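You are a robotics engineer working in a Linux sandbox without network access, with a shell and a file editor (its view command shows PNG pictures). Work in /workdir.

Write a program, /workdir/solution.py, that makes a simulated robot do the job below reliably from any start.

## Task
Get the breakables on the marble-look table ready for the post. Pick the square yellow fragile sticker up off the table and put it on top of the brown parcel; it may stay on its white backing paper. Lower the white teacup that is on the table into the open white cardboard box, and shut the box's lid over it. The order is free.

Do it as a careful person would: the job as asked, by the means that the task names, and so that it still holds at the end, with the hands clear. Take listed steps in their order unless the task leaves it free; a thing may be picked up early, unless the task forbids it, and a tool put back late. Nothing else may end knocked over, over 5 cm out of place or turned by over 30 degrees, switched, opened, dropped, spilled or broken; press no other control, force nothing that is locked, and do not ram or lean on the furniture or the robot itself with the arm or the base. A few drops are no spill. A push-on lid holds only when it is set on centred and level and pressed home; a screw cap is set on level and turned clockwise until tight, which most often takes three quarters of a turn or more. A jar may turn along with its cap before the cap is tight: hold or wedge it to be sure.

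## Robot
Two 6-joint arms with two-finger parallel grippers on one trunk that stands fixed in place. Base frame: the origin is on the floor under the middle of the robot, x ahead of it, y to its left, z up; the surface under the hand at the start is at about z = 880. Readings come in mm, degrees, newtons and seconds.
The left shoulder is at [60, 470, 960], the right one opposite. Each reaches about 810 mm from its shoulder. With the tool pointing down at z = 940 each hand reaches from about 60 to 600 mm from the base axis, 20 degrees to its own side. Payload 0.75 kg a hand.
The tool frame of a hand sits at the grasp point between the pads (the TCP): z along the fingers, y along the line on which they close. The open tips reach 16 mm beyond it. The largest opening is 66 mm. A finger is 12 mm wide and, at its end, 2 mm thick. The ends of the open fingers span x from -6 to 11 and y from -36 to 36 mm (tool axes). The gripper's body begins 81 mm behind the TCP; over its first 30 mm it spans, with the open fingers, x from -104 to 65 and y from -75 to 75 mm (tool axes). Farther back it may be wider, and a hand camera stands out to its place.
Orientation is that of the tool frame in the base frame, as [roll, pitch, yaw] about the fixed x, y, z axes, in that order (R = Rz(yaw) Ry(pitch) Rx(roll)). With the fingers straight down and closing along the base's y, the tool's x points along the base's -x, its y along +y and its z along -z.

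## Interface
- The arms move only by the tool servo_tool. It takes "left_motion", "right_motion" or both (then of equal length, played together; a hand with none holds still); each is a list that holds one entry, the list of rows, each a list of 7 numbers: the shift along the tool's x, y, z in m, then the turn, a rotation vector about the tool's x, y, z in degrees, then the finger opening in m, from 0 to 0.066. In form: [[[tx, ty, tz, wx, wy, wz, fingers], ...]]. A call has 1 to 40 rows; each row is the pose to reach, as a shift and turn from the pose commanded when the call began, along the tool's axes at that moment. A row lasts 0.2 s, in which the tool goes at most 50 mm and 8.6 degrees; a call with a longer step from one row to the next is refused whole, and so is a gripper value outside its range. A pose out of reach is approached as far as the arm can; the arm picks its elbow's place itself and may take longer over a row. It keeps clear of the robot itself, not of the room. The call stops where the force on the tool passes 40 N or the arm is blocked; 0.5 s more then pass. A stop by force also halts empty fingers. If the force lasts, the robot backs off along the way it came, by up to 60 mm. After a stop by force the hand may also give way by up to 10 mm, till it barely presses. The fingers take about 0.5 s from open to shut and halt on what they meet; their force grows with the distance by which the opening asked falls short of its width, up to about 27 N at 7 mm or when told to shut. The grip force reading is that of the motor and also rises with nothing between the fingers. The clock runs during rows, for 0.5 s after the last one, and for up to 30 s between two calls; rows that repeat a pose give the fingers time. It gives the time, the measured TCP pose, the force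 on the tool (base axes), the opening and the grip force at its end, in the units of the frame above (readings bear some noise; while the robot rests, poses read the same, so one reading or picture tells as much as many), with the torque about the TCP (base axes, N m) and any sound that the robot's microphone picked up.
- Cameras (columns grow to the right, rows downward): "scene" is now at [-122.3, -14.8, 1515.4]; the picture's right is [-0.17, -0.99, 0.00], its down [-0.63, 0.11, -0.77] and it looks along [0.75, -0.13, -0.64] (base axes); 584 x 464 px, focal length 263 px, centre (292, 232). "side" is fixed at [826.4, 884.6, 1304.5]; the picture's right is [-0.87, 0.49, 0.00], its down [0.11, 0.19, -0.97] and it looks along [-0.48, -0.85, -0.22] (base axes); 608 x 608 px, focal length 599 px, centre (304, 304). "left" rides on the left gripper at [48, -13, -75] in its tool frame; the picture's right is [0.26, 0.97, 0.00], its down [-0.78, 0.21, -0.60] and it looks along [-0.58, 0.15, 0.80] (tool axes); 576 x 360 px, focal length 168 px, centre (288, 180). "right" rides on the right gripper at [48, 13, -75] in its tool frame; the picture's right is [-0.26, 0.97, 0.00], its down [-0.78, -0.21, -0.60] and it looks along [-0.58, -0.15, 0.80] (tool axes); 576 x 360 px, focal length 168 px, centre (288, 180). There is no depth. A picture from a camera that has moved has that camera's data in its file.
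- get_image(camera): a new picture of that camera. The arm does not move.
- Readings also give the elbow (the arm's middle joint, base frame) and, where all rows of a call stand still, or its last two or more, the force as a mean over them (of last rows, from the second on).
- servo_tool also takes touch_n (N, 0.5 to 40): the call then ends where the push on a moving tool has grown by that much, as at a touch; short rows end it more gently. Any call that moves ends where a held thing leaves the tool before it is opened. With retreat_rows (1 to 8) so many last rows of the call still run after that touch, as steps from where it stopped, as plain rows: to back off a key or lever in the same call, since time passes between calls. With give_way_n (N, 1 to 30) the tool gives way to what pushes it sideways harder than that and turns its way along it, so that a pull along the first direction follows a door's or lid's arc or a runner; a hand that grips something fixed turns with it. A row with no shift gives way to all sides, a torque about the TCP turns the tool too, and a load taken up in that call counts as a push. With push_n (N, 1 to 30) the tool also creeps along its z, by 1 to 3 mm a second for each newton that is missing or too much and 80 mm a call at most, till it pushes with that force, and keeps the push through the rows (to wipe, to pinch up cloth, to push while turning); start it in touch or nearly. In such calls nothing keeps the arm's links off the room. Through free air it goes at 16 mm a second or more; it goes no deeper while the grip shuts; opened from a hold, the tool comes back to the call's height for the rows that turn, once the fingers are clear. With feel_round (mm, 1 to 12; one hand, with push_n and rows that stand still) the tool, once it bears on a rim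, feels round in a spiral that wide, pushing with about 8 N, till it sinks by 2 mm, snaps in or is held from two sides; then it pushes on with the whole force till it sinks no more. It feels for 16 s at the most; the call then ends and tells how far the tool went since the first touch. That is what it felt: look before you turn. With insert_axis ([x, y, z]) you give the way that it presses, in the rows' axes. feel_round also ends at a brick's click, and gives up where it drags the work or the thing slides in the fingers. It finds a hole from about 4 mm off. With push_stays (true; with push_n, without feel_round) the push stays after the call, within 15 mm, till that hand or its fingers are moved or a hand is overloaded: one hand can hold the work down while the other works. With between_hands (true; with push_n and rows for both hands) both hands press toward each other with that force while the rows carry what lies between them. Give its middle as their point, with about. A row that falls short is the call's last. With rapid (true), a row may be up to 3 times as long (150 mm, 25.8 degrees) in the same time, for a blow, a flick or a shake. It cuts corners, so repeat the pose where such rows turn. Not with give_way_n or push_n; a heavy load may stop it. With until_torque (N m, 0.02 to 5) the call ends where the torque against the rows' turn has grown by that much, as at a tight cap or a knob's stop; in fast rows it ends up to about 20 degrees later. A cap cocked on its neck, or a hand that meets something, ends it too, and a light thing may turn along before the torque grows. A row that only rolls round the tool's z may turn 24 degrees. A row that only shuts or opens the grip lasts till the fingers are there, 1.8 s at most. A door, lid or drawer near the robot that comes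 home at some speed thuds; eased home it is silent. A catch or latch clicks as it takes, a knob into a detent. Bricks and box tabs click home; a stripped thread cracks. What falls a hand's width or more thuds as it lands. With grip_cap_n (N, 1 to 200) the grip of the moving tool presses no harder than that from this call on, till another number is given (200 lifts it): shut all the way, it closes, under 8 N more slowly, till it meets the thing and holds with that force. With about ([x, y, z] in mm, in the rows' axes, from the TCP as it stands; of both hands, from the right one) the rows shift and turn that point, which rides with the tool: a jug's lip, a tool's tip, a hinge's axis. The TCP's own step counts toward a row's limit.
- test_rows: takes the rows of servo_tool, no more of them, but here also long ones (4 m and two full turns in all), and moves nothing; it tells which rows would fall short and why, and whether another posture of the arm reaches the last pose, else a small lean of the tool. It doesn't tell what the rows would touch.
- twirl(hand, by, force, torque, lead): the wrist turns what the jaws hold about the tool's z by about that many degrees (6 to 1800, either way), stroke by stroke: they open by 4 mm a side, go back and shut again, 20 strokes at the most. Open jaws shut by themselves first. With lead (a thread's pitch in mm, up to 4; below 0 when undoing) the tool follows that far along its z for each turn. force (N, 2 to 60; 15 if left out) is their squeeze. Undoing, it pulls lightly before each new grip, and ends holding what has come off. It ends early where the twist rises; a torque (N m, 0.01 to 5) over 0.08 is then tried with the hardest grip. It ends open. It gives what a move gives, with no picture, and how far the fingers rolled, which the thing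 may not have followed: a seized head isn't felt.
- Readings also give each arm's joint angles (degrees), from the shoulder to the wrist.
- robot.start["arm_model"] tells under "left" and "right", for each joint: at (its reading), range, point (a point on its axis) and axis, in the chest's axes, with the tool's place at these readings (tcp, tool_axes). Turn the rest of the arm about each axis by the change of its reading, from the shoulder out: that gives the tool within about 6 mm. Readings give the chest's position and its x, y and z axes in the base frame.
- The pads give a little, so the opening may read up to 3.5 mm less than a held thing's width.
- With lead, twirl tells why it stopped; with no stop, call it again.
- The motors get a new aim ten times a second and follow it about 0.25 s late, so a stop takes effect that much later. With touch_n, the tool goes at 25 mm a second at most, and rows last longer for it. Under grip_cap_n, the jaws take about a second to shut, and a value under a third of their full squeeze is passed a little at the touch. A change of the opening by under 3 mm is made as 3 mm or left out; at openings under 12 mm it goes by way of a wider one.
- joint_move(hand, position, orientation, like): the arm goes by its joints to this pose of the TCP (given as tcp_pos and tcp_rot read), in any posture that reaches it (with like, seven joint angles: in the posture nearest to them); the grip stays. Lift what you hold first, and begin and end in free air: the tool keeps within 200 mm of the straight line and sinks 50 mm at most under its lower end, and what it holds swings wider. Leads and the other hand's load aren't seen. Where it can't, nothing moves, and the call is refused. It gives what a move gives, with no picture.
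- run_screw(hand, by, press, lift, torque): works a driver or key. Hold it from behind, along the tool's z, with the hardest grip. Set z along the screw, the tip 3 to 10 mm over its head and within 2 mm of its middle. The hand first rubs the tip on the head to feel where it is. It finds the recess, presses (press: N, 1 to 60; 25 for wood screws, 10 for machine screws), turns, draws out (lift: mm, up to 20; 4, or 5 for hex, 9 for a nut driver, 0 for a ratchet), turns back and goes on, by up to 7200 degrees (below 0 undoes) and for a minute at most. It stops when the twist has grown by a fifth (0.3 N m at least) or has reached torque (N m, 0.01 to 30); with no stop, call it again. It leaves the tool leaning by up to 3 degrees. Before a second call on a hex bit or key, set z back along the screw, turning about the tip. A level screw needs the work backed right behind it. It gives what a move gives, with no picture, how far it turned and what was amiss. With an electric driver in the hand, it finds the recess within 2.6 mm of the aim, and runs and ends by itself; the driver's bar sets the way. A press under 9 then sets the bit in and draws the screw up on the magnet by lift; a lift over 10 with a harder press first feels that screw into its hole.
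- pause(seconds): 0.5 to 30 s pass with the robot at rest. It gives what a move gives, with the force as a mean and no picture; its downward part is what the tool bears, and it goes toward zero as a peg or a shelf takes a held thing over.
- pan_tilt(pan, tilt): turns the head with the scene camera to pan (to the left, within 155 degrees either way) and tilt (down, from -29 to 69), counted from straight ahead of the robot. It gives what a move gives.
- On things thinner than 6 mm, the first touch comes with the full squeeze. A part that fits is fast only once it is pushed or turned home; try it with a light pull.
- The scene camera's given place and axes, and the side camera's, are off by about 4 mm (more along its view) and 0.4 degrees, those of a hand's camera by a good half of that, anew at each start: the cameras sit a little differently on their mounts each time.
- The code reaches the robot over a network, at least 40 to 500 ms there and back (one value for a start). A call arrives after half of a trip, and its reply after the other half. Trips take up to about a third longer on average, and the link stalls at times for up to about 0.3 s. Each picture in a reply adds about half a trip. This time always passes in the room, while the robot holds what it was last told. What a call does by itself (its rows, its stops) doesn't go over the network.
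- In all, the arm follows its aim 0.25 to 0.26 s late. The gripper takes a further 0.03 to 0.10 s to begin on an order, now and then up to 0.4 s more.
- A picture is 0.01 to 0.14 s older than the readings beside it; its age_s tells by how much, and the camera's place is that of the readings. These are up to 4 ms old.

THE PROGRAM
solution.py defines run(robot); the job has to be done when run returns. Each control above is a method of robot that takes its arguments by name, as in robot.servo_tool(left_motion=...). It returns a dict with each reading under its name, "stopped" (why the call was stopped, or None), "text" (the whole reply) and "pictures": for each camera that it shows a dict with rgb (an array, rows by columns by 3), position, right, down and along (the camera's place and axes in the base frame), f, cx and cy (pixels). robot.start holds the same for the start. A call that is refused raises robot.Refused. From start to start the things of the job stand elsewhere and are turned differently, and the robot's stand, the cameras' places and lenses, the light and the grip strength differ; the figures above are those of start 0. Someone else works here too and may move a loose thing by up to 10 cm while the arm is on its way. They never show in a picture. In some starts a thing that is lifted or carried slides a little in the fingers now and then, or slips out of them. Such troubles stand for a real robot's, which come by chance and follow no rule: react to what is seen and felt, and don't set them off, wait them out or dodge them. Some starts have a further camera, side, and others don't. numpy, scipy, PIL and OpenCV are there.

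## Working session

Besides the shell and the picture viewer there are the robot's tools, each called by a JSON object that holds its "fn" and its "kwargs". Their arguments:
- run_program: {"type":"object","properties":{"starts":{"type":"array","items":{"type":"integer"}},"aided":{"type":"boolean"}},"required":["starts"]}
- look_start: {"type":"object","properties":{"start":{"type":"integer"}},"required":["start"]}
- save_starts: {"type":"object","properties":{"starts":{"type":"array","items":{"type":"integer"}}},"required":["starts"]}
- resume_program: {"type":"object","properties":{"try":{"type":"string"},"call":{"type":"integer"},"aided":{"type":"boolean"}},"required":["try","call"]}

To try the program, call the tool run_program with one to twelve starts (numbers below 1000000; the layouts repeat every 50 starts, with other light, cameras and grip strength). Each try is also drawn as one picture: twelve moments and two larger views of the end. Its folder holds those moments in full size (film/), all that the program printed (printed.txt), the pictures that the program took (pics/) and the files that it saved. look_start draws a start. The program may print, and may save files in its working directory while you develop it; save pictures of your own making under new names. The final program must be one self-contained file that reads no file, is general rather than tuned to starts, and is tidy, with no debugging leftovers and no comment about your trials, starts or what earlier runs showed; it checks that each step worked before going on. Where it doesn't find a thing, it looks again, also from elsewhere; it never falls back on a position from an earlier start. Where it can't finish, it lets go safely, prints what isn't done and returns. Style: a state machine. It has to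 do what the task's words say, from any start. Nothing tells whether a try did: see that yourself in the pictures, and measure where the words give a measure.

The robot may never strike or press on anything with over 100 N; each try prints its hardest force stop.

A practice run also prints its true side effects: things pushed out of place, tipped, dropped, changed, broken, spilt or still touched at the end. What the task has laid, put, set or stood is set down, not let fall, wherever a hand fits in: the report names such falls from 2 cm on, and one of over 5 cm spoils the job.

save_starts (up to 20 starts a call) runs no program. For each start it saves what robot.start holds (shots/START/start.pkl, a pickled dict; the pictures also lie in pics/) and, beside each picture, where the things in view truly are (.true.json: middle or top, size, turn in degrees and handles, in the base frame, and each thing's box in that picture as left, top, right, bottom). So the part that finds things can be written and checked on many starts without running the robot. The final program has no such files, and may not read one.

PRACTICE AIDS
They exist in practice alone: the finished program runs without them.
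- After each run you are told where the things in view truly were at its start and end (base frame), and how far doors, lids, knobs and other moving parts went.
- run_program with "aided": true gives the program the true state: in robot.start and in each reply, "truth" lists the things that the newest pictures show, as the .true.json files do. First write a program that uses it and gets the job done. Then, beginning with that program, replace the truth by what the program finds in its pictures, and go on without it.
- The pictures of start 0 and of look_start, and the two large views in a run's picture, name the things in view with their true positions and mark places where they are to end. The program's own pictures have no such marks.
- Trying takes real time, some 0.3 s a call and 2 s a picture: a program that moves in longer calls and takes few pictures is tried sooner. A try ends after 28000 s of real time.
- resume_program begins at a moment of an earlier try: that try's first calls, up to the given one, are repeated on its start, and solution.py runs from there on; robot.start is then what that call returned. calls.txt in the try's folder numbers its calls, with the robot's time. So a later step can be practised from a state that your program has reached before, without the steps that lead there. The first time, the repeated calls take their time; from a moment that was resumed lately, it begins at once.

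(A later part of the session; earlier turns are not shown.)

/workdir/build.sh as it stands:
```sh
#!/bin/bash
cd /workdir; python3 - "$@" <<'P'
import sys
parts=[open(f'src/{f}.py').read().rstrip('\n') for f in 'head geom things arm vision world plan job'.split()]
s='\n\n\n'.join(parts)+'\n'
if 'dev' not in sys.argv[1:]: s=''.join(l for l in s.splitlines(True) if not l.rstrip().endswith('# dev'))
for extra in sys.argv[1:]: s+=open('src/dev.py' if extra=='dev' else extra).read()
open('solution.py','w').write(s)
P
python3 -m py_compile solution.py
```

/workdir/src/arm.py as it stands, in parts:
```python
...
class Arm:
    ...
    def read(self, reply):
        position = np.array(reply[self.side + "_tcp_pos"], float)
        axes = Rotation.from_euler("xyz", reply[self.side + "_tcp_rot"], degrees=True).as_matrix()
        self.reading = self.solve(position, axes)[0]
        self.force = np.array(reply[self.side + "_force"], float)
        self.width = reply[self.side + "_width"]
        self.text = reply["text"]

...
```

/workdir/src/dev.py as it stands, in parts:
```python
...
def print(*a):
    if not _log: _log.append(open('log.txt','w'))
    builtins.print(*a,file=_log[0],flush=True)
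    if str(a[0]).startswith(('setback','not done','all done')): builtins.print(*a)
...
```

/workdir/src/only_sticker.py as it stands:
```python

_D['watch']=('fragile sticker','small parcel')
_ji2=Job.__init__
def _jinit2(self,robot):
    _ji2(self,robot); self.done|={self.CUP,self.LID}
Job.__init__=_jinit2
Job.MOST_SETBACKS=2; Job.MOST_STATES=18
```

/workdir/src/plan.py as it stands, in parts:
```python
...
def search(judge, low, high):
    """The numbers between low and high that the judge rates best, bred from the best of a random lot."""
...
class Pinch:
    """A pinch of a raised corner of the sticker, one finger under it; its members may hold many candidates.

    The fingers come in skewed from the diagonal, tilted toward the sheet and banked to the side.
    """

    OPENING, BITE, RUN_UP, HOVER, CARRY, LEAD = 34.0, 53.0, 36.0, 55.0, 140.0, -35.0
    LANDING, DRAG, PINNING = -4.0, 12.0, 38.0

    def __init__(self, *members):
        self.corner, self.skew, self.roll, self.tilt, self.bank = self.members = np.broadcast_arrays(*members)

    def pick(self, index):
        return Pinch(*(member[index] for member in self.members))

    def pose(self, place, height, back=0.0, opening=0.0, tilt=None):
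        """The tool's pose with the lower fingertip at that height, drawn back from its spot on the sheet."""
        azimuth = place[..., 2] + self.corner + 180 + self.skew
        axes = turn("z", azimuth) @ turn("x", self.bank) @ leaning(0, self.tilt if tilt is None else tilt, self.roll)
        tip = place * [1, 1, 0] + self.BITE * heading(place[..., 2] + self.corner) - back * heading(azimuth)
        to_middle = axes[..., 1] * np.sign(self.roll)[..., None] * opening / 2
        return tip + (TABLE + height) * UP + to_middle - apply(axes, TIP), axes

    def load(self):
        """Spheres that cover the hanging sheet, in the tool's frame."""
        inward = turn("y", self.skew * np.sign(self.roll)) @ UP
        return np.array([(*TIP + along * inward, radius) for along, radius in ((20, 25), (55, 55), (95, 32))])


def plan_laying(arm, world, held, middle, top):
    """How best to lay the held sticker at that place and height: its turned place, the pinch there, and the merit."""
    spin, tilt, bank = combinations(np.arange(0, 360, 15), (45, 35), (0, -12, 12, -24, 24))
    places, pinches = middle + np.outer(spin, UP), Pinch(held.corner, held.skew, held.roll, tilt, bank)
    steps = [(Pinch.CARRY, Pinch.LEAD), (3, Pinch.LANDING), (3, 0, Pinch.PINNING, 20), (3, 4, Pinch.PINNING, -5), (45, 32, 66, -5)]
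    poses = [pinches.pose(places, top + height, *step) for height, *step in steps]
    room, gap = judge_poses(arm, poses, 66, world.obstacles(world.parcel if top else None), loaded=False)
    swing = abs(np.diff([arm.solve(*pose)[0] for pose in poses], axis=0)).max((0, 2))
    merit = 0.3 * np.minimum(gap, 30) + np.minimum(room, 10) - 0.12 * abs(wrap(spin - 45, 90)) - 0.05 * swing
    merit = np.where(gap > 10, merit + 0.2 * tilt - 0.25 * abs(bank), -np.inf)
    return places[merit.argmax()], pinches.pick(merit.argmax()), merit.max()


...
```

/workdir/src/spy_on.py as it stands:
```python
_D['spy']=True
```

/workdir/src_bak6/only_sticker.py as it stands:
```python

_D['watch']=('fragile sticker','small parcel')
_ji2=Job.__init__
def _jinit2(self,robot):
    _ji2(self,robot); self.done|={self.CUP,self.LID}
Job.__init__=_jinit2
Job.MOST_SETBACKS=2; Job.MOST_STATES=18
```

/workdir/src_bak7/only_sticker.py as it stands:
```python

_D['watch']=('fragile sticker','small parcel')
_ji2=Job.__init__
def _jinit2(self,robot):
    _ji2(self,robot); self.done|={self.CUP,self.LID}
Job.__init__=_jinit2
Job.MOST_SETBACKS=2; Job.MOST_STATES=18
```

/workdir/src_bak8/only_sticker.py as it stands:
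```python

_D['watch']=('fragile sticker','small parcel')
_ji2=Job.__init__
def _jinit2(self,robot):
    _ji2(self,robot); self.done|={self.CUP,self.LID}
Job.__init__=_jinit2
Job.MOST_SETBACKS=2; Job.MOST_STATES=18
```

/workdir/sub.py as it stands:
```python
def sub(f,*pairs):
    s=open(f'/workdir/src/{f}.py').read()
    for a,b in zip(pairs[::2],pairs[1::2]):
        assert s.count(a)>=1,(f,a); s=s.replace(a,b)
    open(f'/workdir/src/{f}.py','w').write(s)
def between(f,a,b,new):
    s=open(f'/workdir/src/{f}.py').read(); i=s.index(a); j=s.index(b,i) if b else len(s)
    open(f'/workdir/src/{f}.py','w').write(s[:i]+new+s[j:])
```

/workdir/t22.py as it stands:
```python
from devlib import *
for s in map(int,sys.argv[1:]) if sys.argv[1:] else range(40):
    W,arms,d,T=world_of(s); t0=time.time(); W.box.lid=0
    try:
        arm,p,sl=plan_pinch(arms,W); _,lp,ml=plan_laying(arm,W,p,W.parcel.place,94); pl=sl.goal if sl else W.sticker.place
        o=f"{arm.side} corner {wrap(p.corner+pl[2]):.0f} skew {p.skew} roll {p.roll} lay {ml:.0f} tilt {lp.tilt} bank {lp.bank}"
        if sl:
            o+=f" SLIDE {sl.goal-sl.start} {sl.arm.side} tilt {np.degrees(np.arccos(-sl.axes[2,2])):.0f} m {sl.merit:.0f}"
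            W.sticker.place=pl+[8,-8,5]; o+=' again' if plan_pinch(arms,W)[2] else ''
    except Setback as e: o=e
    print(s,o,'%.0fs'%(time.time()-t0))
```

```bash
cd /workdir && python3 - <<'P'
from sub import *
sub('plan','''    merit = np.where(gap > 10, merit + 0.2 * tilt - 0.25 * abs(bank), -np.inf)
''','''    lopsided = abs(bank - Pinch.LEVELLING * held.skew)
    merit = np.where(gap > 10, merit + 0.2 * tilt - 0.25 * lopsided, -np.inf)
''')
sub('plan','''    LANDING, DRAG, PINNING = -4.0, 12.0, 38.0
''','''    LANDING, DRAG, PINNING, LEVELLING = -4.0, 12.0, 38.0, 0.65
''')
sub('plan','''(45, 35), (0, -12, 12, -24, 24))''','''(45, 35), (0, -10, 10, -20, 20))''')
sub('plan','''    The fingers come in skewed from the diagonal, tilted toward the sheet and banked to the side.
''','''    The fingers come in skewed from the diagonal, tilted toward the sheet and banked to the side.
    A bank of LEVELLING times the skew makes the held sheet's side corners hang level.
''')
P
export OMP_NUM_THREADS=1; python3 t22.py | sed -E 's/corner //; s/ +/ /g' | cut -c1-100; cat sim0.txt | cut -c1-200 | tail -n +12 | head -30
```

```text
0 left 117 skew 0 roll -90 lay 27 tilt 45 bank 0 SLIDE [ 25. 125. -20.] left tilt 36 m 7 8s
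1 left 137 skew -15 roll -90 lay 26 tilt 45 bank -10 SLIDE [125. 50. 0.] left tilt 36 m 11 6s
2 right 137 skew 30 roll -90 lay 25 tilt 45 bank 20 3s
3 left 137 skew -15 roll -90 lay 26 tilt 45 bank -10 SLIDE [ 0. 125. 0.] left tilt 36 m 10 7s
4 left 137 skew -15 roll -90 lay 25 tilt 45 bank -10 SLIDE [ 50. 100. 0.] left tilt 48 m 6 7s
5 left 137 skew -15 roll -90 lay 27 tilt 45 bank -10 SLIDE [75. 50. 0.] left tilt 0 m 15 8s
6 left 117 skew 0 roll -90 lay 17 tilt 45 bank 20 SLIDE [ 25. 50. -20.] left tilt 36 m 10 5s
7 left 137 skew 30 roll 90 lay 26 tilt 45 bank 20 4s
8 left 137 skew -30 roll -90 lay 26 tilt 45 bank -20 4s
9 left 137 skew 0 roll 90 lay 26 tilt 45 bank 0 SLIDE [-150. -75. 0.] right tilt 24 m 8 5s
10 left 137 skew -30 roll -90 lay 27 tilt 45 bank -20 SLIDE [75. 50. 0.] left tilt 36 m 11 6s
11 left 137 skew -30 roll -90 lay 26 tilt 45 bank -20 SLIDE [50. 0. 0.] left tilt 36 m 11 9s
12 left 137 skew 30 roll 90 lay 25 tilt 45 bank 20 2s
13 left 117 skew 0 roll -90 lay 26 tilt 45 bank 0 SLIDE [ 50. 25. -20.] left tilt 24 m 14 5s
14 right 137 skew 30 roll -90 lay 25 tilt 45 bank 20 3s
15 left 137 skew -15 roll -90 lay 27 tilt 45 bank -10 SLIDE [50. 50. 0.] left tilt 12 m 14 6s
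16 left 137 skew -15 roll -90 lay 22 tilt 35 bank -20 3s
17 left 137 skew -15 roll -90 lay 25 tilt 45 bank -10 4s
18 left 137 skew -15 roll -90 lay 24 tilt 45 bank -10 4s
19 left 137 skew -30 roll -90 lay 25 tilt 45 bank -20 3s
20 right 177 skew 30 roll -90 lay 25 tilt 45 bank 20 SLIDE [-150. 50. 40.] left tilt 24 m 11 5s
21 left 137 skew -15 roll -90 lay 25 tilt 45 bank -10 3s
22 left 137 skew -30 roll -90 lay 15 tilt 35 bank -20 2s
23 right 177 skew 0 roll -90 lay 27 tilt 45 bank 0 SLIDE [-25. 25. 40.] left tilt 36 m 5 7s
24 left 137 skew 0 roll -90 lay 27 tilt 45 bank 0 SLIDE [100. 100. 0.] left tilt 12 m 15 6s
25 left 137 skew -15 roll -90 lay 27 tilt 45 bank -10 3s
26 left 137 skew -30 roll -90 lay 27 tilt 45 bank -20 SLIDE [ 75. -25. 0.] left tilt 36 m 11 6s
27 left 137 skew -30 roll -90 lay 26 tilt 45 bank -20 SLIDE [50. 50. 0.] left tilt 36 m 9 7s
28 left 117 skew 0 roll -90 lay 27 tilt 45 bank 0 SLIDE [ 75. 25. -20.] left tilt 36 m 13 8s
29 left 137 skew -15 roll -90 lay 26 tilt 45 bank -10 3s
30 left 137 skew -15 roll -90 lay 26 tilt 45 bank -10 3s
31 left 137 skew -30 roll 90 lay 22 tilt 45 bank -20 3s
32 left 137 skew -30 roll -90 lay 26 tilt 45 bank -20 5s
33 left 117 skew 0 roll -90 lay 26 tilt 45 bank 0 SLIDE [ 75. 50. -20.] left tilt 24 m 11 6s
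34 left 117 skew -15 roll -90 lay 26 tilt 45 bank -10 SLIDE [ 0. 25. -20.] left tilt 24 m 11 8s
35 left 137 skew 15 roll -90 lay 17 tilt 45 bank 20 3s
36 left 117 skew 0 roll -90 lay 26 tilt 45 bank 0 SLIDE [ 75. 75. -20.] left tilt 36 m 13 8s
37 left 137 skew 0 roll -90 lay 17 tilt 45 bank 20 3s
38 left 137 skew -30 roll -90 lay 26 tilt 45 bank -20 3s
39 left 137 skew -15 roll -90 lay 26 tilt 45 bank -10 2s
102 p[ 332 -113 -81] b[ 580 -420  44] c[ 321 -430 -68] s[500 -30 137] {} {'carry_sticker': -9} {} all done
108 p[333 13 -5] b[ 549 -391 165] c[ 302 -395 177] s[500 70 137] {} {'carry_sticker': 1} {} all done
112 p[383 175 -9] b[ 613 -223 -86] c[ 371 -261 123] s[550 70 137] {} {} {'push_lid': 3} all done
118 p[356 284 -6] b[ 507 -189 -56] c[ 311 -144 171] s[500 120 137] {} {} {'push_lid': 4} all done
133 p[415 305 13] b[ 633 -219 -50] c[ 331 -281 -94] s[500 120 137] {} {} {'push_lid': 3} all done
138 p[405 -56 51] b[ 610 -183 139] c[ 333 -306  72] s[550 20 137] {} {'carry_sticker': -10} {} all done
```

```bash
cd /workdir && ./build.sh dev src/only_sticker.py src/spy_on.py; cat > t34.py <<'E'
# sticker corner heights through the laying (needs spy_on)
import glob,re,sys,os
for f in sorted(glob.glob(f'runs/{sys.argv[1]}_*')):
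    L=open(f+'/log.txt').read().split('\n')
    i=max([k for k,l in enumerate(L) if l.startswith('laying')],default=None)
    if i is None: print(f,'none'); continue
    m=re.findall(r'array\((-?\d+)\)',L[i])
    z=[' '.join(str(int(c[2])-974) for c in eval(re.search(r'o=(\[\[.*?\]\])',l).group(1))) for l in L[i:] if 'TRUTH' in l and 'o=[[' in l]
    print(f.split('start')[1],','.join(m[1:]),' | '.join(z))
E
```

```text
(no output)
```

{"fn": "run_program", "kwargs": {"starts": [312,335,322,108,402,431,417,416], "aided": true}}

```text
start 312: the program ran to its end; ended at 76 s after 54 calls; force stops 0; side effects: none; picture: runs/035_start312/film.png
truly, at the start (base frame, mm): fragile sticker middle [500.0, 120.0, 883.0], its own corners [[548.0, 171.0, 884.0], [450.0, 166.0, 895.0], [452.0, 69.0, 884.0], [551.0, 73.0, 893.0]], 100% lying open; small parcel middle [392.0, 313.0, 927.0], turned -110.0 degrees; teacup middle [273.0, -261.0, 911.0], turned 75.0 degrees; white mailer box lid middle [443.0, -88.0, 1033.0], turned to 105.0 degrees (shut 0.0, open 115.0)
truly, at the end (base frame, mm): fragile sticker middle [400.0, 332.0, 982.0], its own corners [[380.0, 399.0, 974.0], [341.0, 321.0, 1006.0], [420.0, 266.0, 997.0], [467.0, 350.0, 975.0]], 100% lying open; small parcel middle [396.0, 316.0, 927.0], turned -111.0 degrees; teacup middle [273.0, -261.0, 911.0], turned 75.0 degrees; white mailer box lid middle [443.0, -88.0, 1033.0], turned to 105.0 degrees (shut 0.0, open 115.0); white backing paper middle [400.0, 332.0, 982.0], its own corners [[379.0, 402.0, 974.0], [340.0, 321.0, 1009.0], [421.0, 264.0, 997.0], [470.0, 351.0, 975.0]], 100% lying open
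truly, parts that move: white mailer box lid turns from 0 (shut) to 115 (open) degrees: 105 at the start, 105 to 105 on the way, 105 at the end
all done

start 335: the program ran to its end; ended at 88 s after 52 calls; force stops 0; side effects: none; picture: runs/035_start335/film.png
truly, at the start (base frame, mm): fragile sticker middle [500.0, 20.0, 883.0], its own corners [[548.0, 71.0, 884.0], [450.0, 66.0, 895.0], [452.0, -31.0, 884.0], [551.0, -27.0, 893.0]], 100% lying open; small parcel middle [292.0, -76.0, 927.0], turned 150.0 degrees; teacup middle [370.0, -437.0, 911.0], turned -138.0 degrees; white mailer box top [551.0, -264.0, 882.0], turned -21.0 degrees; white mailer box lid middle [581.0, -187.0, 1033.0], turned to 105.0 degrees (shut 0.0, open 115.0); mailer box middle [551.0, -264.0, 917.0], turned -21.0 degrees
truly, at the end (base frame, mm): fragile sticker middle [299.0, -80.0, 977.0], its own corners [[362.0, -111.0, 981.0], [325.0, -21.0, 994.0], [235.0, -49.0, 979.0], [269.0, -142.0, 986.0]], 100% lying open; small parcel middle [293.0, -77.0, 927.0], turned 149.0 degrees; teacup middle [370.0, -437.0, 911.0], turned -138.0 degrees; white mailer box lid middle [581.0, -187.0, 1033.0], turned to 105.0 degrees (shut 0.0, open 115.0)
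truly, parts that move: white mailer box lid turns from 0 (shut) to 115 (open) degrees: 105 at the start, 105 to 105 on the way, 105 at the end
all done

start 322: the program ran to its end; ended at 76 s after 52 calls; force stops 0; side effects: none; picture: runs/035_start322/film.png
truly, at the start (base frame, mm): fragile sticker middle [500.0, 20.0, 883.0], its own corners [[548.0, 71.0, 884.0], [450.0, 66.0, 895.0], [452.0, -31.0, 884.0], [551.0, -27.0, 893.0]], 100% lying open; small parcel middle [348.0, -39.0, 927.0], turned -11.0 degrees; teacup middle [255.0, -298.0, 911.0], turned 62.0 degrees; white mailer box top [555.0, -244.0, 882.0], turned 1.0 degrees; white mailer box lid middle [554.0, -161.0, 1033.0], turned to 105.0 degrees (shut 0.0, open 115.0); mailer box middle [555.0, -244.0, 917.0], turned 1.0 degrees
truly, at the end (base frame, mm): fragile sticker middle [337.0, -59.0, 984.0], its own corners [[352.0, 9.0, 988.0], [276.0, -47.0, 988.0], [319.0, -127.0, 985.0], [400.0, -75.0, 1008.0]], 100% lying open; small parcel middle [349.0, -40.0, 927.0], turned -11.0 degrees; teacup middle [255.0, -298.0, 911.0], turned 62.0 degrees; white mailer box lid middle [554.0, -161.0, 1033.0], turned to 105.0 degrees (shut 0.0, open 115.0)
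truly, parts that move: white mailer box lid turns from 0 (shut) to 115 (open) degrees: 105 at the start, 105 to 105 on the way, 105 at the end
all done

start 108: the program ran to its end; ended at 90 s after 53 calls; force stops 0; side effects: none; picture: runs/035_start108/film.png
truly, at the start (base frame, mm): fragile sticker middle [500.0, 20.0, 883.0], its own corners [[548.0, 71.0, 884.0], [450.0, 66.0, 895.0], [452.0, -31.0, 884.0], [551.0, -27.0, 893.0]], 100% lying open; small parcel middle [295.0, 150.0, 927.0], turned 180.0 degrees; teacup middle [363.0, -330.0, 911.0], turned -162.0 degrees; white mailer box top [547.0, -227.0, 882.0], turned 135.0 degrees; white mailer box lid middle [488.0, -286.0, 1033.0], turned to 105.0 degrees (shut 0.0, open 115.0); mailer box middle [547.0, -227.0, 917.0], turned 135.0 degrees; white backing paper middle [500.0, 20.0, 883.0], its own corners [[550.0, 73.0, 885.0], [448.0, 68.0, 895.0], [450.0, -33.0, 885.0], [553.0, -29.0, 894.0]], 100% lying open
truly, at the end (base frame, mm): fragile sticker middle [284.0, 140.0, 977.0], its own corners [[345.0, 175.0, 979.0], [251.0, 195.0, 994.0], [223.0, 105.0, 979.0], [318.0, 80.0, 986.0]], 100% lying open; small parcel middle [295.0, 148.0, 927.0], turned 180.0 degrees; teacup middle [363.0, -330.0, 911.0], turned -162.0 degrees; white mailer box top [547.0, -227.0, 882.0], turned 135.0 degrees; white mailer box lid middle [488.0, -286.0, 1033.0], turned to 105.0 degrees (shut 0.0, open 115.0); white backing paper middle [284.0, 140.0, 977.0], its own corners [[347.0, 176.0, 980.0], [250.0, 197.0, 996.0], [220.0, 103.0, 979.0], [320.0, 78.0, 987.0]], 100% lying open
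truly, parts that move: white mailer box lid turns from 0 (shut) to 115 (open) degrees: 105 at the start, 105 to 105 on the way, 105 at the end
all done

start 402: the program ran to its end; ended at 79 s after 54 calls; force stops 0; side effects: none; picture: runs/035_start402/film.png
truly, at the start (base frame, mm): fragile sticker middle [500.0, -30.0, 883.0], its own corners [[548.0, 21.0, 884.0], [450.0, 16.0, 895.0], [452.0, -81.0, 884.0], [551.0, -77.0, 893.0]], 100% lying open; small parcel middle [446.0, -169.0, 927.0], turned -73.0 degrees; teacup middle [267.0, -344.0, 911.0], turned 32.0 degrees; white mailer box top [573.0, -469.0, 882.0], turned 5.0 degrees; white mailer box lid middle [565.0, -386.0, 1033.0], turned to 105.0 degrees (shut 0.0, open 115.0); mailer box middle [573.0, -469.0, 917.0], turned 5.0 degrees
truly, at the end (base frame, mm): fragile sticker middle [454.0, -162.0, 977.0], its own corners [[486.0, -99.0, 980.0], [396.0, -133.0, 994.0], [421.0, -224.0, 979.0], [515.0, -193.0, 986.0]], 100% lying open; small parcel middle [446.0, -169.0, 927.0], turned -73.0 degrees; teacup middle [267.0, -344.0, 911.0], turned 32.0 degrees; white mailer box top [573.0, -469.0, 882.0], turned 5.0 degrees; white mailer box lid middle [565.0, -386.0, 1033.0], turned to 105.0 degrees (shut 0.0, open 115.0); mailer box middle [573.0, -469.0, 917.0], turned 5.0 degrees; white backing paper middle [454.0, -162.0, 978.0], its own corners [[488.0, -97.0, 980.0], [394.0, -132.0, 996.0], [420.0, -226.0, 979.0], [518.0, -194.0, 987.0]], 100% lying open
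truly, parts that move: white mailer box lid turns from 0 (shut) to 115 (open) degrees: 105 at the start, 105 to 105 on the way, 105 at the end
all done

start 431: the program ran to its end; ended at 89 s after 51 calls; force stops 0; side effects: none; picture: runs/035_start431/film.png
truly, at the start (base frame, mm): fragile sticker middle [500.0, -30.0, 883.0], its own corners [[548.0, 21.0, 884.0], [450.0, 16.0, 895.0], [452.0, -81.0, 884.0], [551.0, -77.0, 893.0]], 100% lying open; small parcel middle [298.0, -55.0, 927.0], turned 80.0 degrees; teacup middle [331.0, -485.0, 911.0], turned -94.0 degrees; white mailer box top [533.0, -455.0, 882.0], turned 12.0 degrees; white mailer box lid middle [515.0, -374.0, 1033.0], turned to 105.0 degrees (shut 0.0, open 115.0); mailer box middle [533.0, -455.0, 917.0], turned 12.0 degrees
truly, at the end (base frame, mm): fragile sticker middle [305.0, -66.0, 982.0], its own corners [[294.0, 3.0, 993.0], [240.0, -79.0, 995.0], [316.0, -135.0, 975.0], [373.0, -56.0, 991.0]], 100% lying open; small parcel middle [299.0, -57.0, 927.0], turned 80.0 degrees; teacup middle [331.0, -485.0, 911.0], turned -94.0 degrees; white mailer box top [533.0, -455.0, 882.0], turned 12.0 degrees; white mailer box lid middle [515.0, -374.0, 1033.0], turned to 105.0 degrees (shut 0.0, open 115.0); mailer box middle [533.0, -455.0, 917.0], turned 12.0 degrees
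truly, parts that move: white mailer box lid turns from 0 (shut) to 115 (open) degrees: 105 at the start, 105 to 105 on the way, 105 at the end
all done

start 417: the program ran to its end; ended at 88 s after 53 calls; force stops 0; side effects: none; picture: runs/035_start417/film.png
truly, at the start (base frame, mm): fragile sticker middle [550.0, 70.0, 883.0], its own corners [[598.0, 121.0, 884.0], [500.0, 116.0, 895.0], [502.0, 18.0, 884.0], [601.0, 23.0, 893.0]], 100% lying open; small parcel middle [329.0, 28.0, 927.0], turned -144.0 degrees; teacup middle [350.0, -337.0, 911.0], turned 152.0 degrees; white mailer box top [594.0, -332.0, 882.0], turned -11.0 degrees; white mailer box lid middle [609.0, -251.0, 1033.0], turned to 105.0 degrees (shut 0.0, open 115.0); mailer box middle [594.0, -332.0, 917.0], turned -11.0 degrees
truly, at the end (base frame, mm): fragile sticker middle [323.0, 18.0, 981.0], its own corners [[347.0, 83.0, 990.0], [263.0, 38.0, 995.0], [299.0, -48.0, 974.0], [386.0, -7.0, 998.0]], 100% lying open; small parcel middle [329.0, 27.0, 927.0], turned -144.0 degrees; teacup middle [350.0, -337.0, 911.0], turned 152.0 degrees; white mailer box top [594.0, -332.0, 882.0], turned -11.0 degrees; white mailer box lid middle [609.0, -251.0, 1033.0], turned to 105.0 degrees (shut 0.0, open 115.0)
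truly, parts that move: white mailer box lid turns from 0 (shut) to 115 (open) degrees: 105 at the start, 105 to 105 on the way, 105 at the end
all done

start 416: the program ran to its end; ended at 131 s after 70 calls; force stops 0; side effects: none; picture: runs/035_start416/film.png
truly, at the start (base frame, mm): fragile sticker middle [500.0, -30.0, 883.0], its own corners [[548.0, 21.0, 884.0], [450.0, 16.0, 895.0], [452.0, -81.0, 884.0], [551.0, -77.0, 893.0]], 100% lying open; small parcel middle [294.0, -62.0, 927.0], turned 121.0 degrees; teacup middle [402.0, -527.0, 911.0], turned -82.0 degrees; white mailer box top [499.0, -266.0, 882.0], turned -10.0 degrees; white mailer box lid middle [513.0, -184.0, 1033.0], turned to 105.0 degrees (shut 0.0, open 115.0); mailer box middle [499.0, -266.0, 917.0], turned -10.0 degrees
truly, at the end (base frame, mm): fragile sticker middle [293.0, -63.0, 977.0], its own corners [[339.0, -10.0, 979.0], [249.0, -22.0, 999.0], [246.0, -115.0, 979.0], [344.0, -108.0, 987.0]], 100% lying open; small parcel middle [291.0, -61.0, 927.0], turned 121.0 degrees; teacup middle [402.0, -527.0, 911.0], turned -82.0 degrees; white mailer box top [499.0, -266.0, 882.0], turned -10.0 degrees; white mailer box lid middle [513.0, -184.0, 1033.0], turned to 105.0 degrees (shut 0.0, open 115.0); mailer box middle [499.0, -266.0, 917.0], turned -10.0 degrees
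truly, parts that move: white mailer box lid turns from 0 (shut) to 115 (open) degrees: 105 at the start, 105 to 105 on the way, 105 at the end
all done
```

```bash
cd /workdir && python3 t34.py 034; echo; python3 t34.py 035
```

```text
135 -30,-90,45,24 171 141 78 118 | 38 14 4 26 | 25 19 2 14 | 17 16 5 17 | 18 16 5 17 | 11 18 5 10
312 30,90,45,0 77 138 133 84 | 0 15 11 15 | 0 31 26 10 | 0 10 20 16 | 0 6 13 16 | 0 20 18 11
322 -30,-90,45,12 159 146 93 119 | 31 20 5 20 | 22 14 4 19 | 13 11 6 19 | 11 11 7 20 | 7 15 5 12
335 -30,-90,45,24 173 144 83 123 | 42 18 5 33 | 40 13 4 37 | 10 12 8 20 | 9 11 9 21 | 8 16 5 11

108 -30,-90,45,-20 119 159 116 89 | 4 25 8 21 | 8 22 6 21 | 5 25 4 12 | 6 17 6 15 | 5 20 5 12
312 30,90,45,20 92 143 109 73 | -1 16 14 0 | 0 34 23 1 | 1 22 17 1 | 1 14 8 1 | 0 33 23 1
322 -30,-90,35,-20 107 150 99 69 | 4 27 6 16 | 11 16 12 31 | 7 14 8 19 | 7 14 8 17 | 14 14 10 34
335 15,-90,45,20 130 157 102 89 | 10 29 6 10 | 10 25 4 9 | 6 29 6 14 | 6 21 5 12 | 8 19 6 12
402 30,-90,45,20 109 160 119 82 | 4 32 4 11 | 4 22 4 13 | 6 20 5 12 | 4 14 7 18 | 6 20 5 12
416 -15,-90,35,-20 92 155 116 66 | 7 26 5 21 | 7 27 4 10 | 5 35 5 9 | 5 24 5 13 | 5 25 5 13 | 7 25 5 11 | 6 25 5 11
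417 -15,90,45,-10 112 154 117 88 | 4 28 4 13 | 5 25 5 14 | 10 32 0 20 | 6 22 0 16 | 17 21 0 24
431 -30,90,45,-20 107 147 102 75 | 5 21 8 26 | 5 21 6 16 | 7 26 1 19 | 7 15 1 18 | 18 21 1 17
```

```bash
cd /workdir && ls && cat build.sh && wc -l src/*.py && diff -r src_bak8 src | head -200
```

```text
__pycache__
a.png
a.txt
b.png
b.txt
brief.sh
build.sh
core_old.py
crop.py
crops.py
devlib.py
e1.py
e2.py
e3.py
e4.py
e5.py
e6.py
e7.py
e8.py
final_v1.py
kin0.py
lay.py
lg.sh
lib0.py
mont.py
o.png
ov.py
ov2.py
pics
runs
shots
sim.py
sim0.txt
solution.py
src
src_bak5
src_bak6
src_bak7
src_bak8
start0
sub.py
summ.py
t1.py
t10.py
t11.py
t12.py
t13.py
t14.py
t15.py
t16.py
t17.py
t18.py
t19.py
t2.py
t20.py
t21.py
t22.py
t23.py
t24.py
t25.py
t26.py
t27.py
t28.py
t29.py
t3.py
t30.py
t31.py
t33.py
t34.py
t4.py
t5.py
t6.py
t7.py
t8.py
t8b.py
t9.py
tmp
tmp.png
truthlib.py
view.py
vis0.py
#!/bin/bash
cd /workdir; python3 - "$@" <<'P'
import sys
parts=[open(f'src/{f}.py').read().rstrip('\n') for f in 'head geom things arm vision world plan job'.split()]
s='\n\n\n'.join(parts)+'\n'
if 'dev' not in sys.argv[1:]: s=''.join(l for l in s.splitlines(True) if not l.rstrip().endswith('# dev'))
for extra in sys.argv[1:]: s+=open('src/dev.py' if extra=='dev' else extra).read()
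open('solution.py','w').write(s)
P
python3 -m py_compile solution.py
  286 src/arm.py
   61 src/dev.py
   67 src/geom.py
   32 src/head.py
  404 src/job.py
    7 src/only_sticker.py
  330 src/plan.py
    1 src/spy_on.py
  213 src/things.py
  110 src/vision.py
  271 src/world.py
 1782 total
diff -r src_bak8/arm.py src/arm.py
14a15
> UPPER_ARM_SPHERES = np.array([(0, 0, z, 32) for z in (160, 200, 240, 280, 305)], float)
102c103
<         """Centres and radii of the spheres that cover the +y finger, the -y finger, the hand and the forearm."""
---
>         """Centres and radii of the spheres that cover the +y finger, the -y finger, the hand and the arm."""
108c109,112
<         return wrist[..., None, :] + np.concatenate([hand, arm], -2), np.r_[local[:, 3], FOREARM_SPHERES[:, 3]]
---
>         elbow = wrist - self.fore * forearm[..., 2]
>         upper = self.shoulder + UPPER_ARM_SPHERES[:, 2:3] * unit(elbow - self.shoulder)[..., None, :]
>         centres = np.concatenate([wrist[..., None, :] + np.concatenate([hand, arm], -2), upper], -2)
>         return centres, np.r_[local[:, 3], FOREARM_SPHERES[:, 3], UPPER_ARM_SPHERES[:, 3]]
118,119c122,123
<     def between(self, start, end, step=22.0):
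<         """Joint angles from start to end, at most step mm and 6 degrees of the tool apart."""
---
>     def between(self, start, end, step=22.0, swing=5.0):
>         """Joint angles from start to end, between which the tool goes at most step mm and swing degrees."""
124c128
<         count = int(np.ceil(12 * max(shift / step, angle / 5, 1e-3)))
---
>         count = int(np.ceil(12 * max(shift / step, angle / swing, 1e-3)))
174,176c178
<             (p0, p1), (r0, r1) = self.pose([last, aim])
<             parts = int(max(np.linalg.norm(p1 - p0) / 42, np.linalg.norm(to_vector(r0.T @ r1)) / 7.5)) + 1
<             steps += [(q, opening) for q in np.linspace(last, aim, parts + 1)[1:]]
---
>             steps += [(q, opening) for q in self.between(last, aim, 42, 7.5)]
185a188,190
>             if "out of reach" in reply["text"]:
>                 self.aim, self.opening = self.reading.copy(), chunk[-1][1]
>                 return True
diff -r src_bak8/job.py src/job.py
68c68
<                 self.go((arm.shoulder + 400 * heading(inward) + 270 * UP, leaning(inward, 40, 180)), 66)
---
>                 self.go((arm.shoulder + 400 * heading(inward) + 270 * UP, leaning(inward, 40, 160)), 66)
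84c84
<         thing.lost = True
---
>         thing.lost, thing.sought_in_vain = True, thing.place
175c175
<         print("descent", self.hold.numbers)
---
>         print("descent", self.hold.numbers)  # dev
185c185
<         spy(True)
---
>         spy(True)  # dev
204c204
<         spy(True)
---
>         spy(True)  # dev
211,212c211,212
<         print("set down at", height)
<         spy(True)
---
>         print("set down at", height)  # dev
>         spy(True)  # dev
217c217
<         spy(True)
---
>         spy(True)  # dev
237c237
<         print("stroke", arm.side, stroke.side, stroke.spot, stroke.axes[:, 2], box.lid, end)
---
>         print("stroke", arm.side, stroke.side, stroke.spot, stroke.axes[:, 2], box.lid, end)  # dev
247c247
<         spy(True)
---
>         spy(True)  # dev
252c252
<         spy(True)
---
>         spy(True)  # dev
255c255
<             print("pressed at", arm.sink(lambda height: (shut + height * UP, axes), -8, slack=5, stride=4))
---
>             arm.sink(lambda height: (shut + height * UP, axes), -8, slack=5, stride=4)
258c258
<         spy(True)
---
>         spy(True)  # dev
264c264
<         print("lid gauged", self.world.box.lid)
---
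>         print("lid gauged", self.world.box.lid)  # dev
285c285
<         print("pinch", arm.side, self.hold.members, self.slide and (self.slide.arm.side, self.slide.goal - self.slide.start, self.slide.axes[:, 2]))
---
>         print("pinch", arm.side, self.hold.members, self.slide and (self.slide.arm.side, self.slide.goal - self.slide.start, self.slide.axes[:, 2]))  # dev
299,300c299,300
<         print("touch", touch)
<         spy(True)
---
>         print("touch", touch)  # dev
>         spy(True)  # dev
304c304
<         spy(True)
---
>         spy(True)  # dev
321c321
<         print("touch", touch)
---
>         print("touch", touch)  # dev
326c326
<         spy()
---
>         spy()  # dev
330c330
<         spy()
---
>         spy()  # dev
333c333
<         spy()
---
>         spy()  # dev
350c350
<         print("laying", place, self.hold.members, merit)
---
>         print("laying", place, self.hold.members, merit)  # dev
356c356
<         spy(True)
---
>         spy(True)  # dev
372c372
<         spy()
---
>         spy()  # dev
374c374
<         print("touch", touch)
---
>         print("touch", touch)  # dev
379c379
<         spy()
---
>         spy()  # dev
381c381
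<         spy()
---
>         spy()  # dev
383c383
<         print("touch", touch)
---
>         print("touch", touch)  # dev
385c385
<         spy()
---
>         spy()  # dev
387c387
<         spy()
---
>         spy()  # dev
diff -r src_bak8/plan.py src/plan.py
34,35c34,35
<     lean, tilt, roll, stretch, aside = combinations(np.arange(-60, 61, 30), (0, 15, 30, 45), np.arange(-180, 180, 30),
<                                                     (1, 1.25), (-0.6, 0.6) if world.held else (0,))
---
>     lean, tilt, roll, stretch, aside = combinations(np.arange(-60, 61, 30), np.arange(0, 61, 15), np.arange(-180, 180, 30),
>                                                     (1, 1.25, 1.6), (-0.6, 0.6) if world.held else (0,))
181c181
<     gap, merit, last = np.full(len(strokes.axes), 24.0), np.zeros(len(strokes.axes)), None
---
>     gap, merit = np.full(len(strokes.axes), 24.0), np.zeros(len(strokes.axes))
233a234
>     A bank of LEVELLING times the skew makes the held sheet's side corners hang level.
237c238
<     LANDING, DRAG, PINNING = -4.0, 12.0, 38.0
---
>     LANDING, DRAG, PINNING, LEVELLING = -4.0, 12.0, 38.0, 0.65
261c262
<     spin, tilt, bank = combinations(np.arange(0, 360, 15), (45, 35), (0, -12, 12, -24, 24))
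---
>     spin, tilt, bank = combinations(np.arange(0, 360, 15), (45, 35), (0, -10, 10, -20, 20))
268c269,270
<     merit = np.where(gap > 10, merit + 0.2 * tilt - 0.25 * abs(bank), -np.inf)
---
>     lopsided = abs(bank - Pinch.LEVELLING * held.skew)
>     merit = np.where(gap > 10, merit + 0.2 * tilt - 0.25 * lopsided, -np.inf)
Only in src: spy_on.py
diff -r src_bak8/things.py src/things.py
82c82
<         self.place, self.lift, self.lost = None, 0.0, True
---
>         self.place, self.lift, self.lost, self.sought_in_vain = None, 0.0, True, None
diff -r src_bak8/world.py src/world.py
174a175
>             sightings = [sighting for sighting in sightings if not self.ruled_out(sighting)]
176a178,183
> 
>     def ruled_out(self, sighting):
>         """Whether what looks like a lost thing is the tape roll, or is where a closer look has found nothing."""
>         thing = sighting.thing
>         decoys = [self.tape.place] * (thing is not self.tape) + [thing.sought_in_vain] * (not sighting.view.holder)
>         return thing.lost and any(np.hypot(*(sighting.place - place)[:2]) < 60 for place in decoys if place is not None)
```

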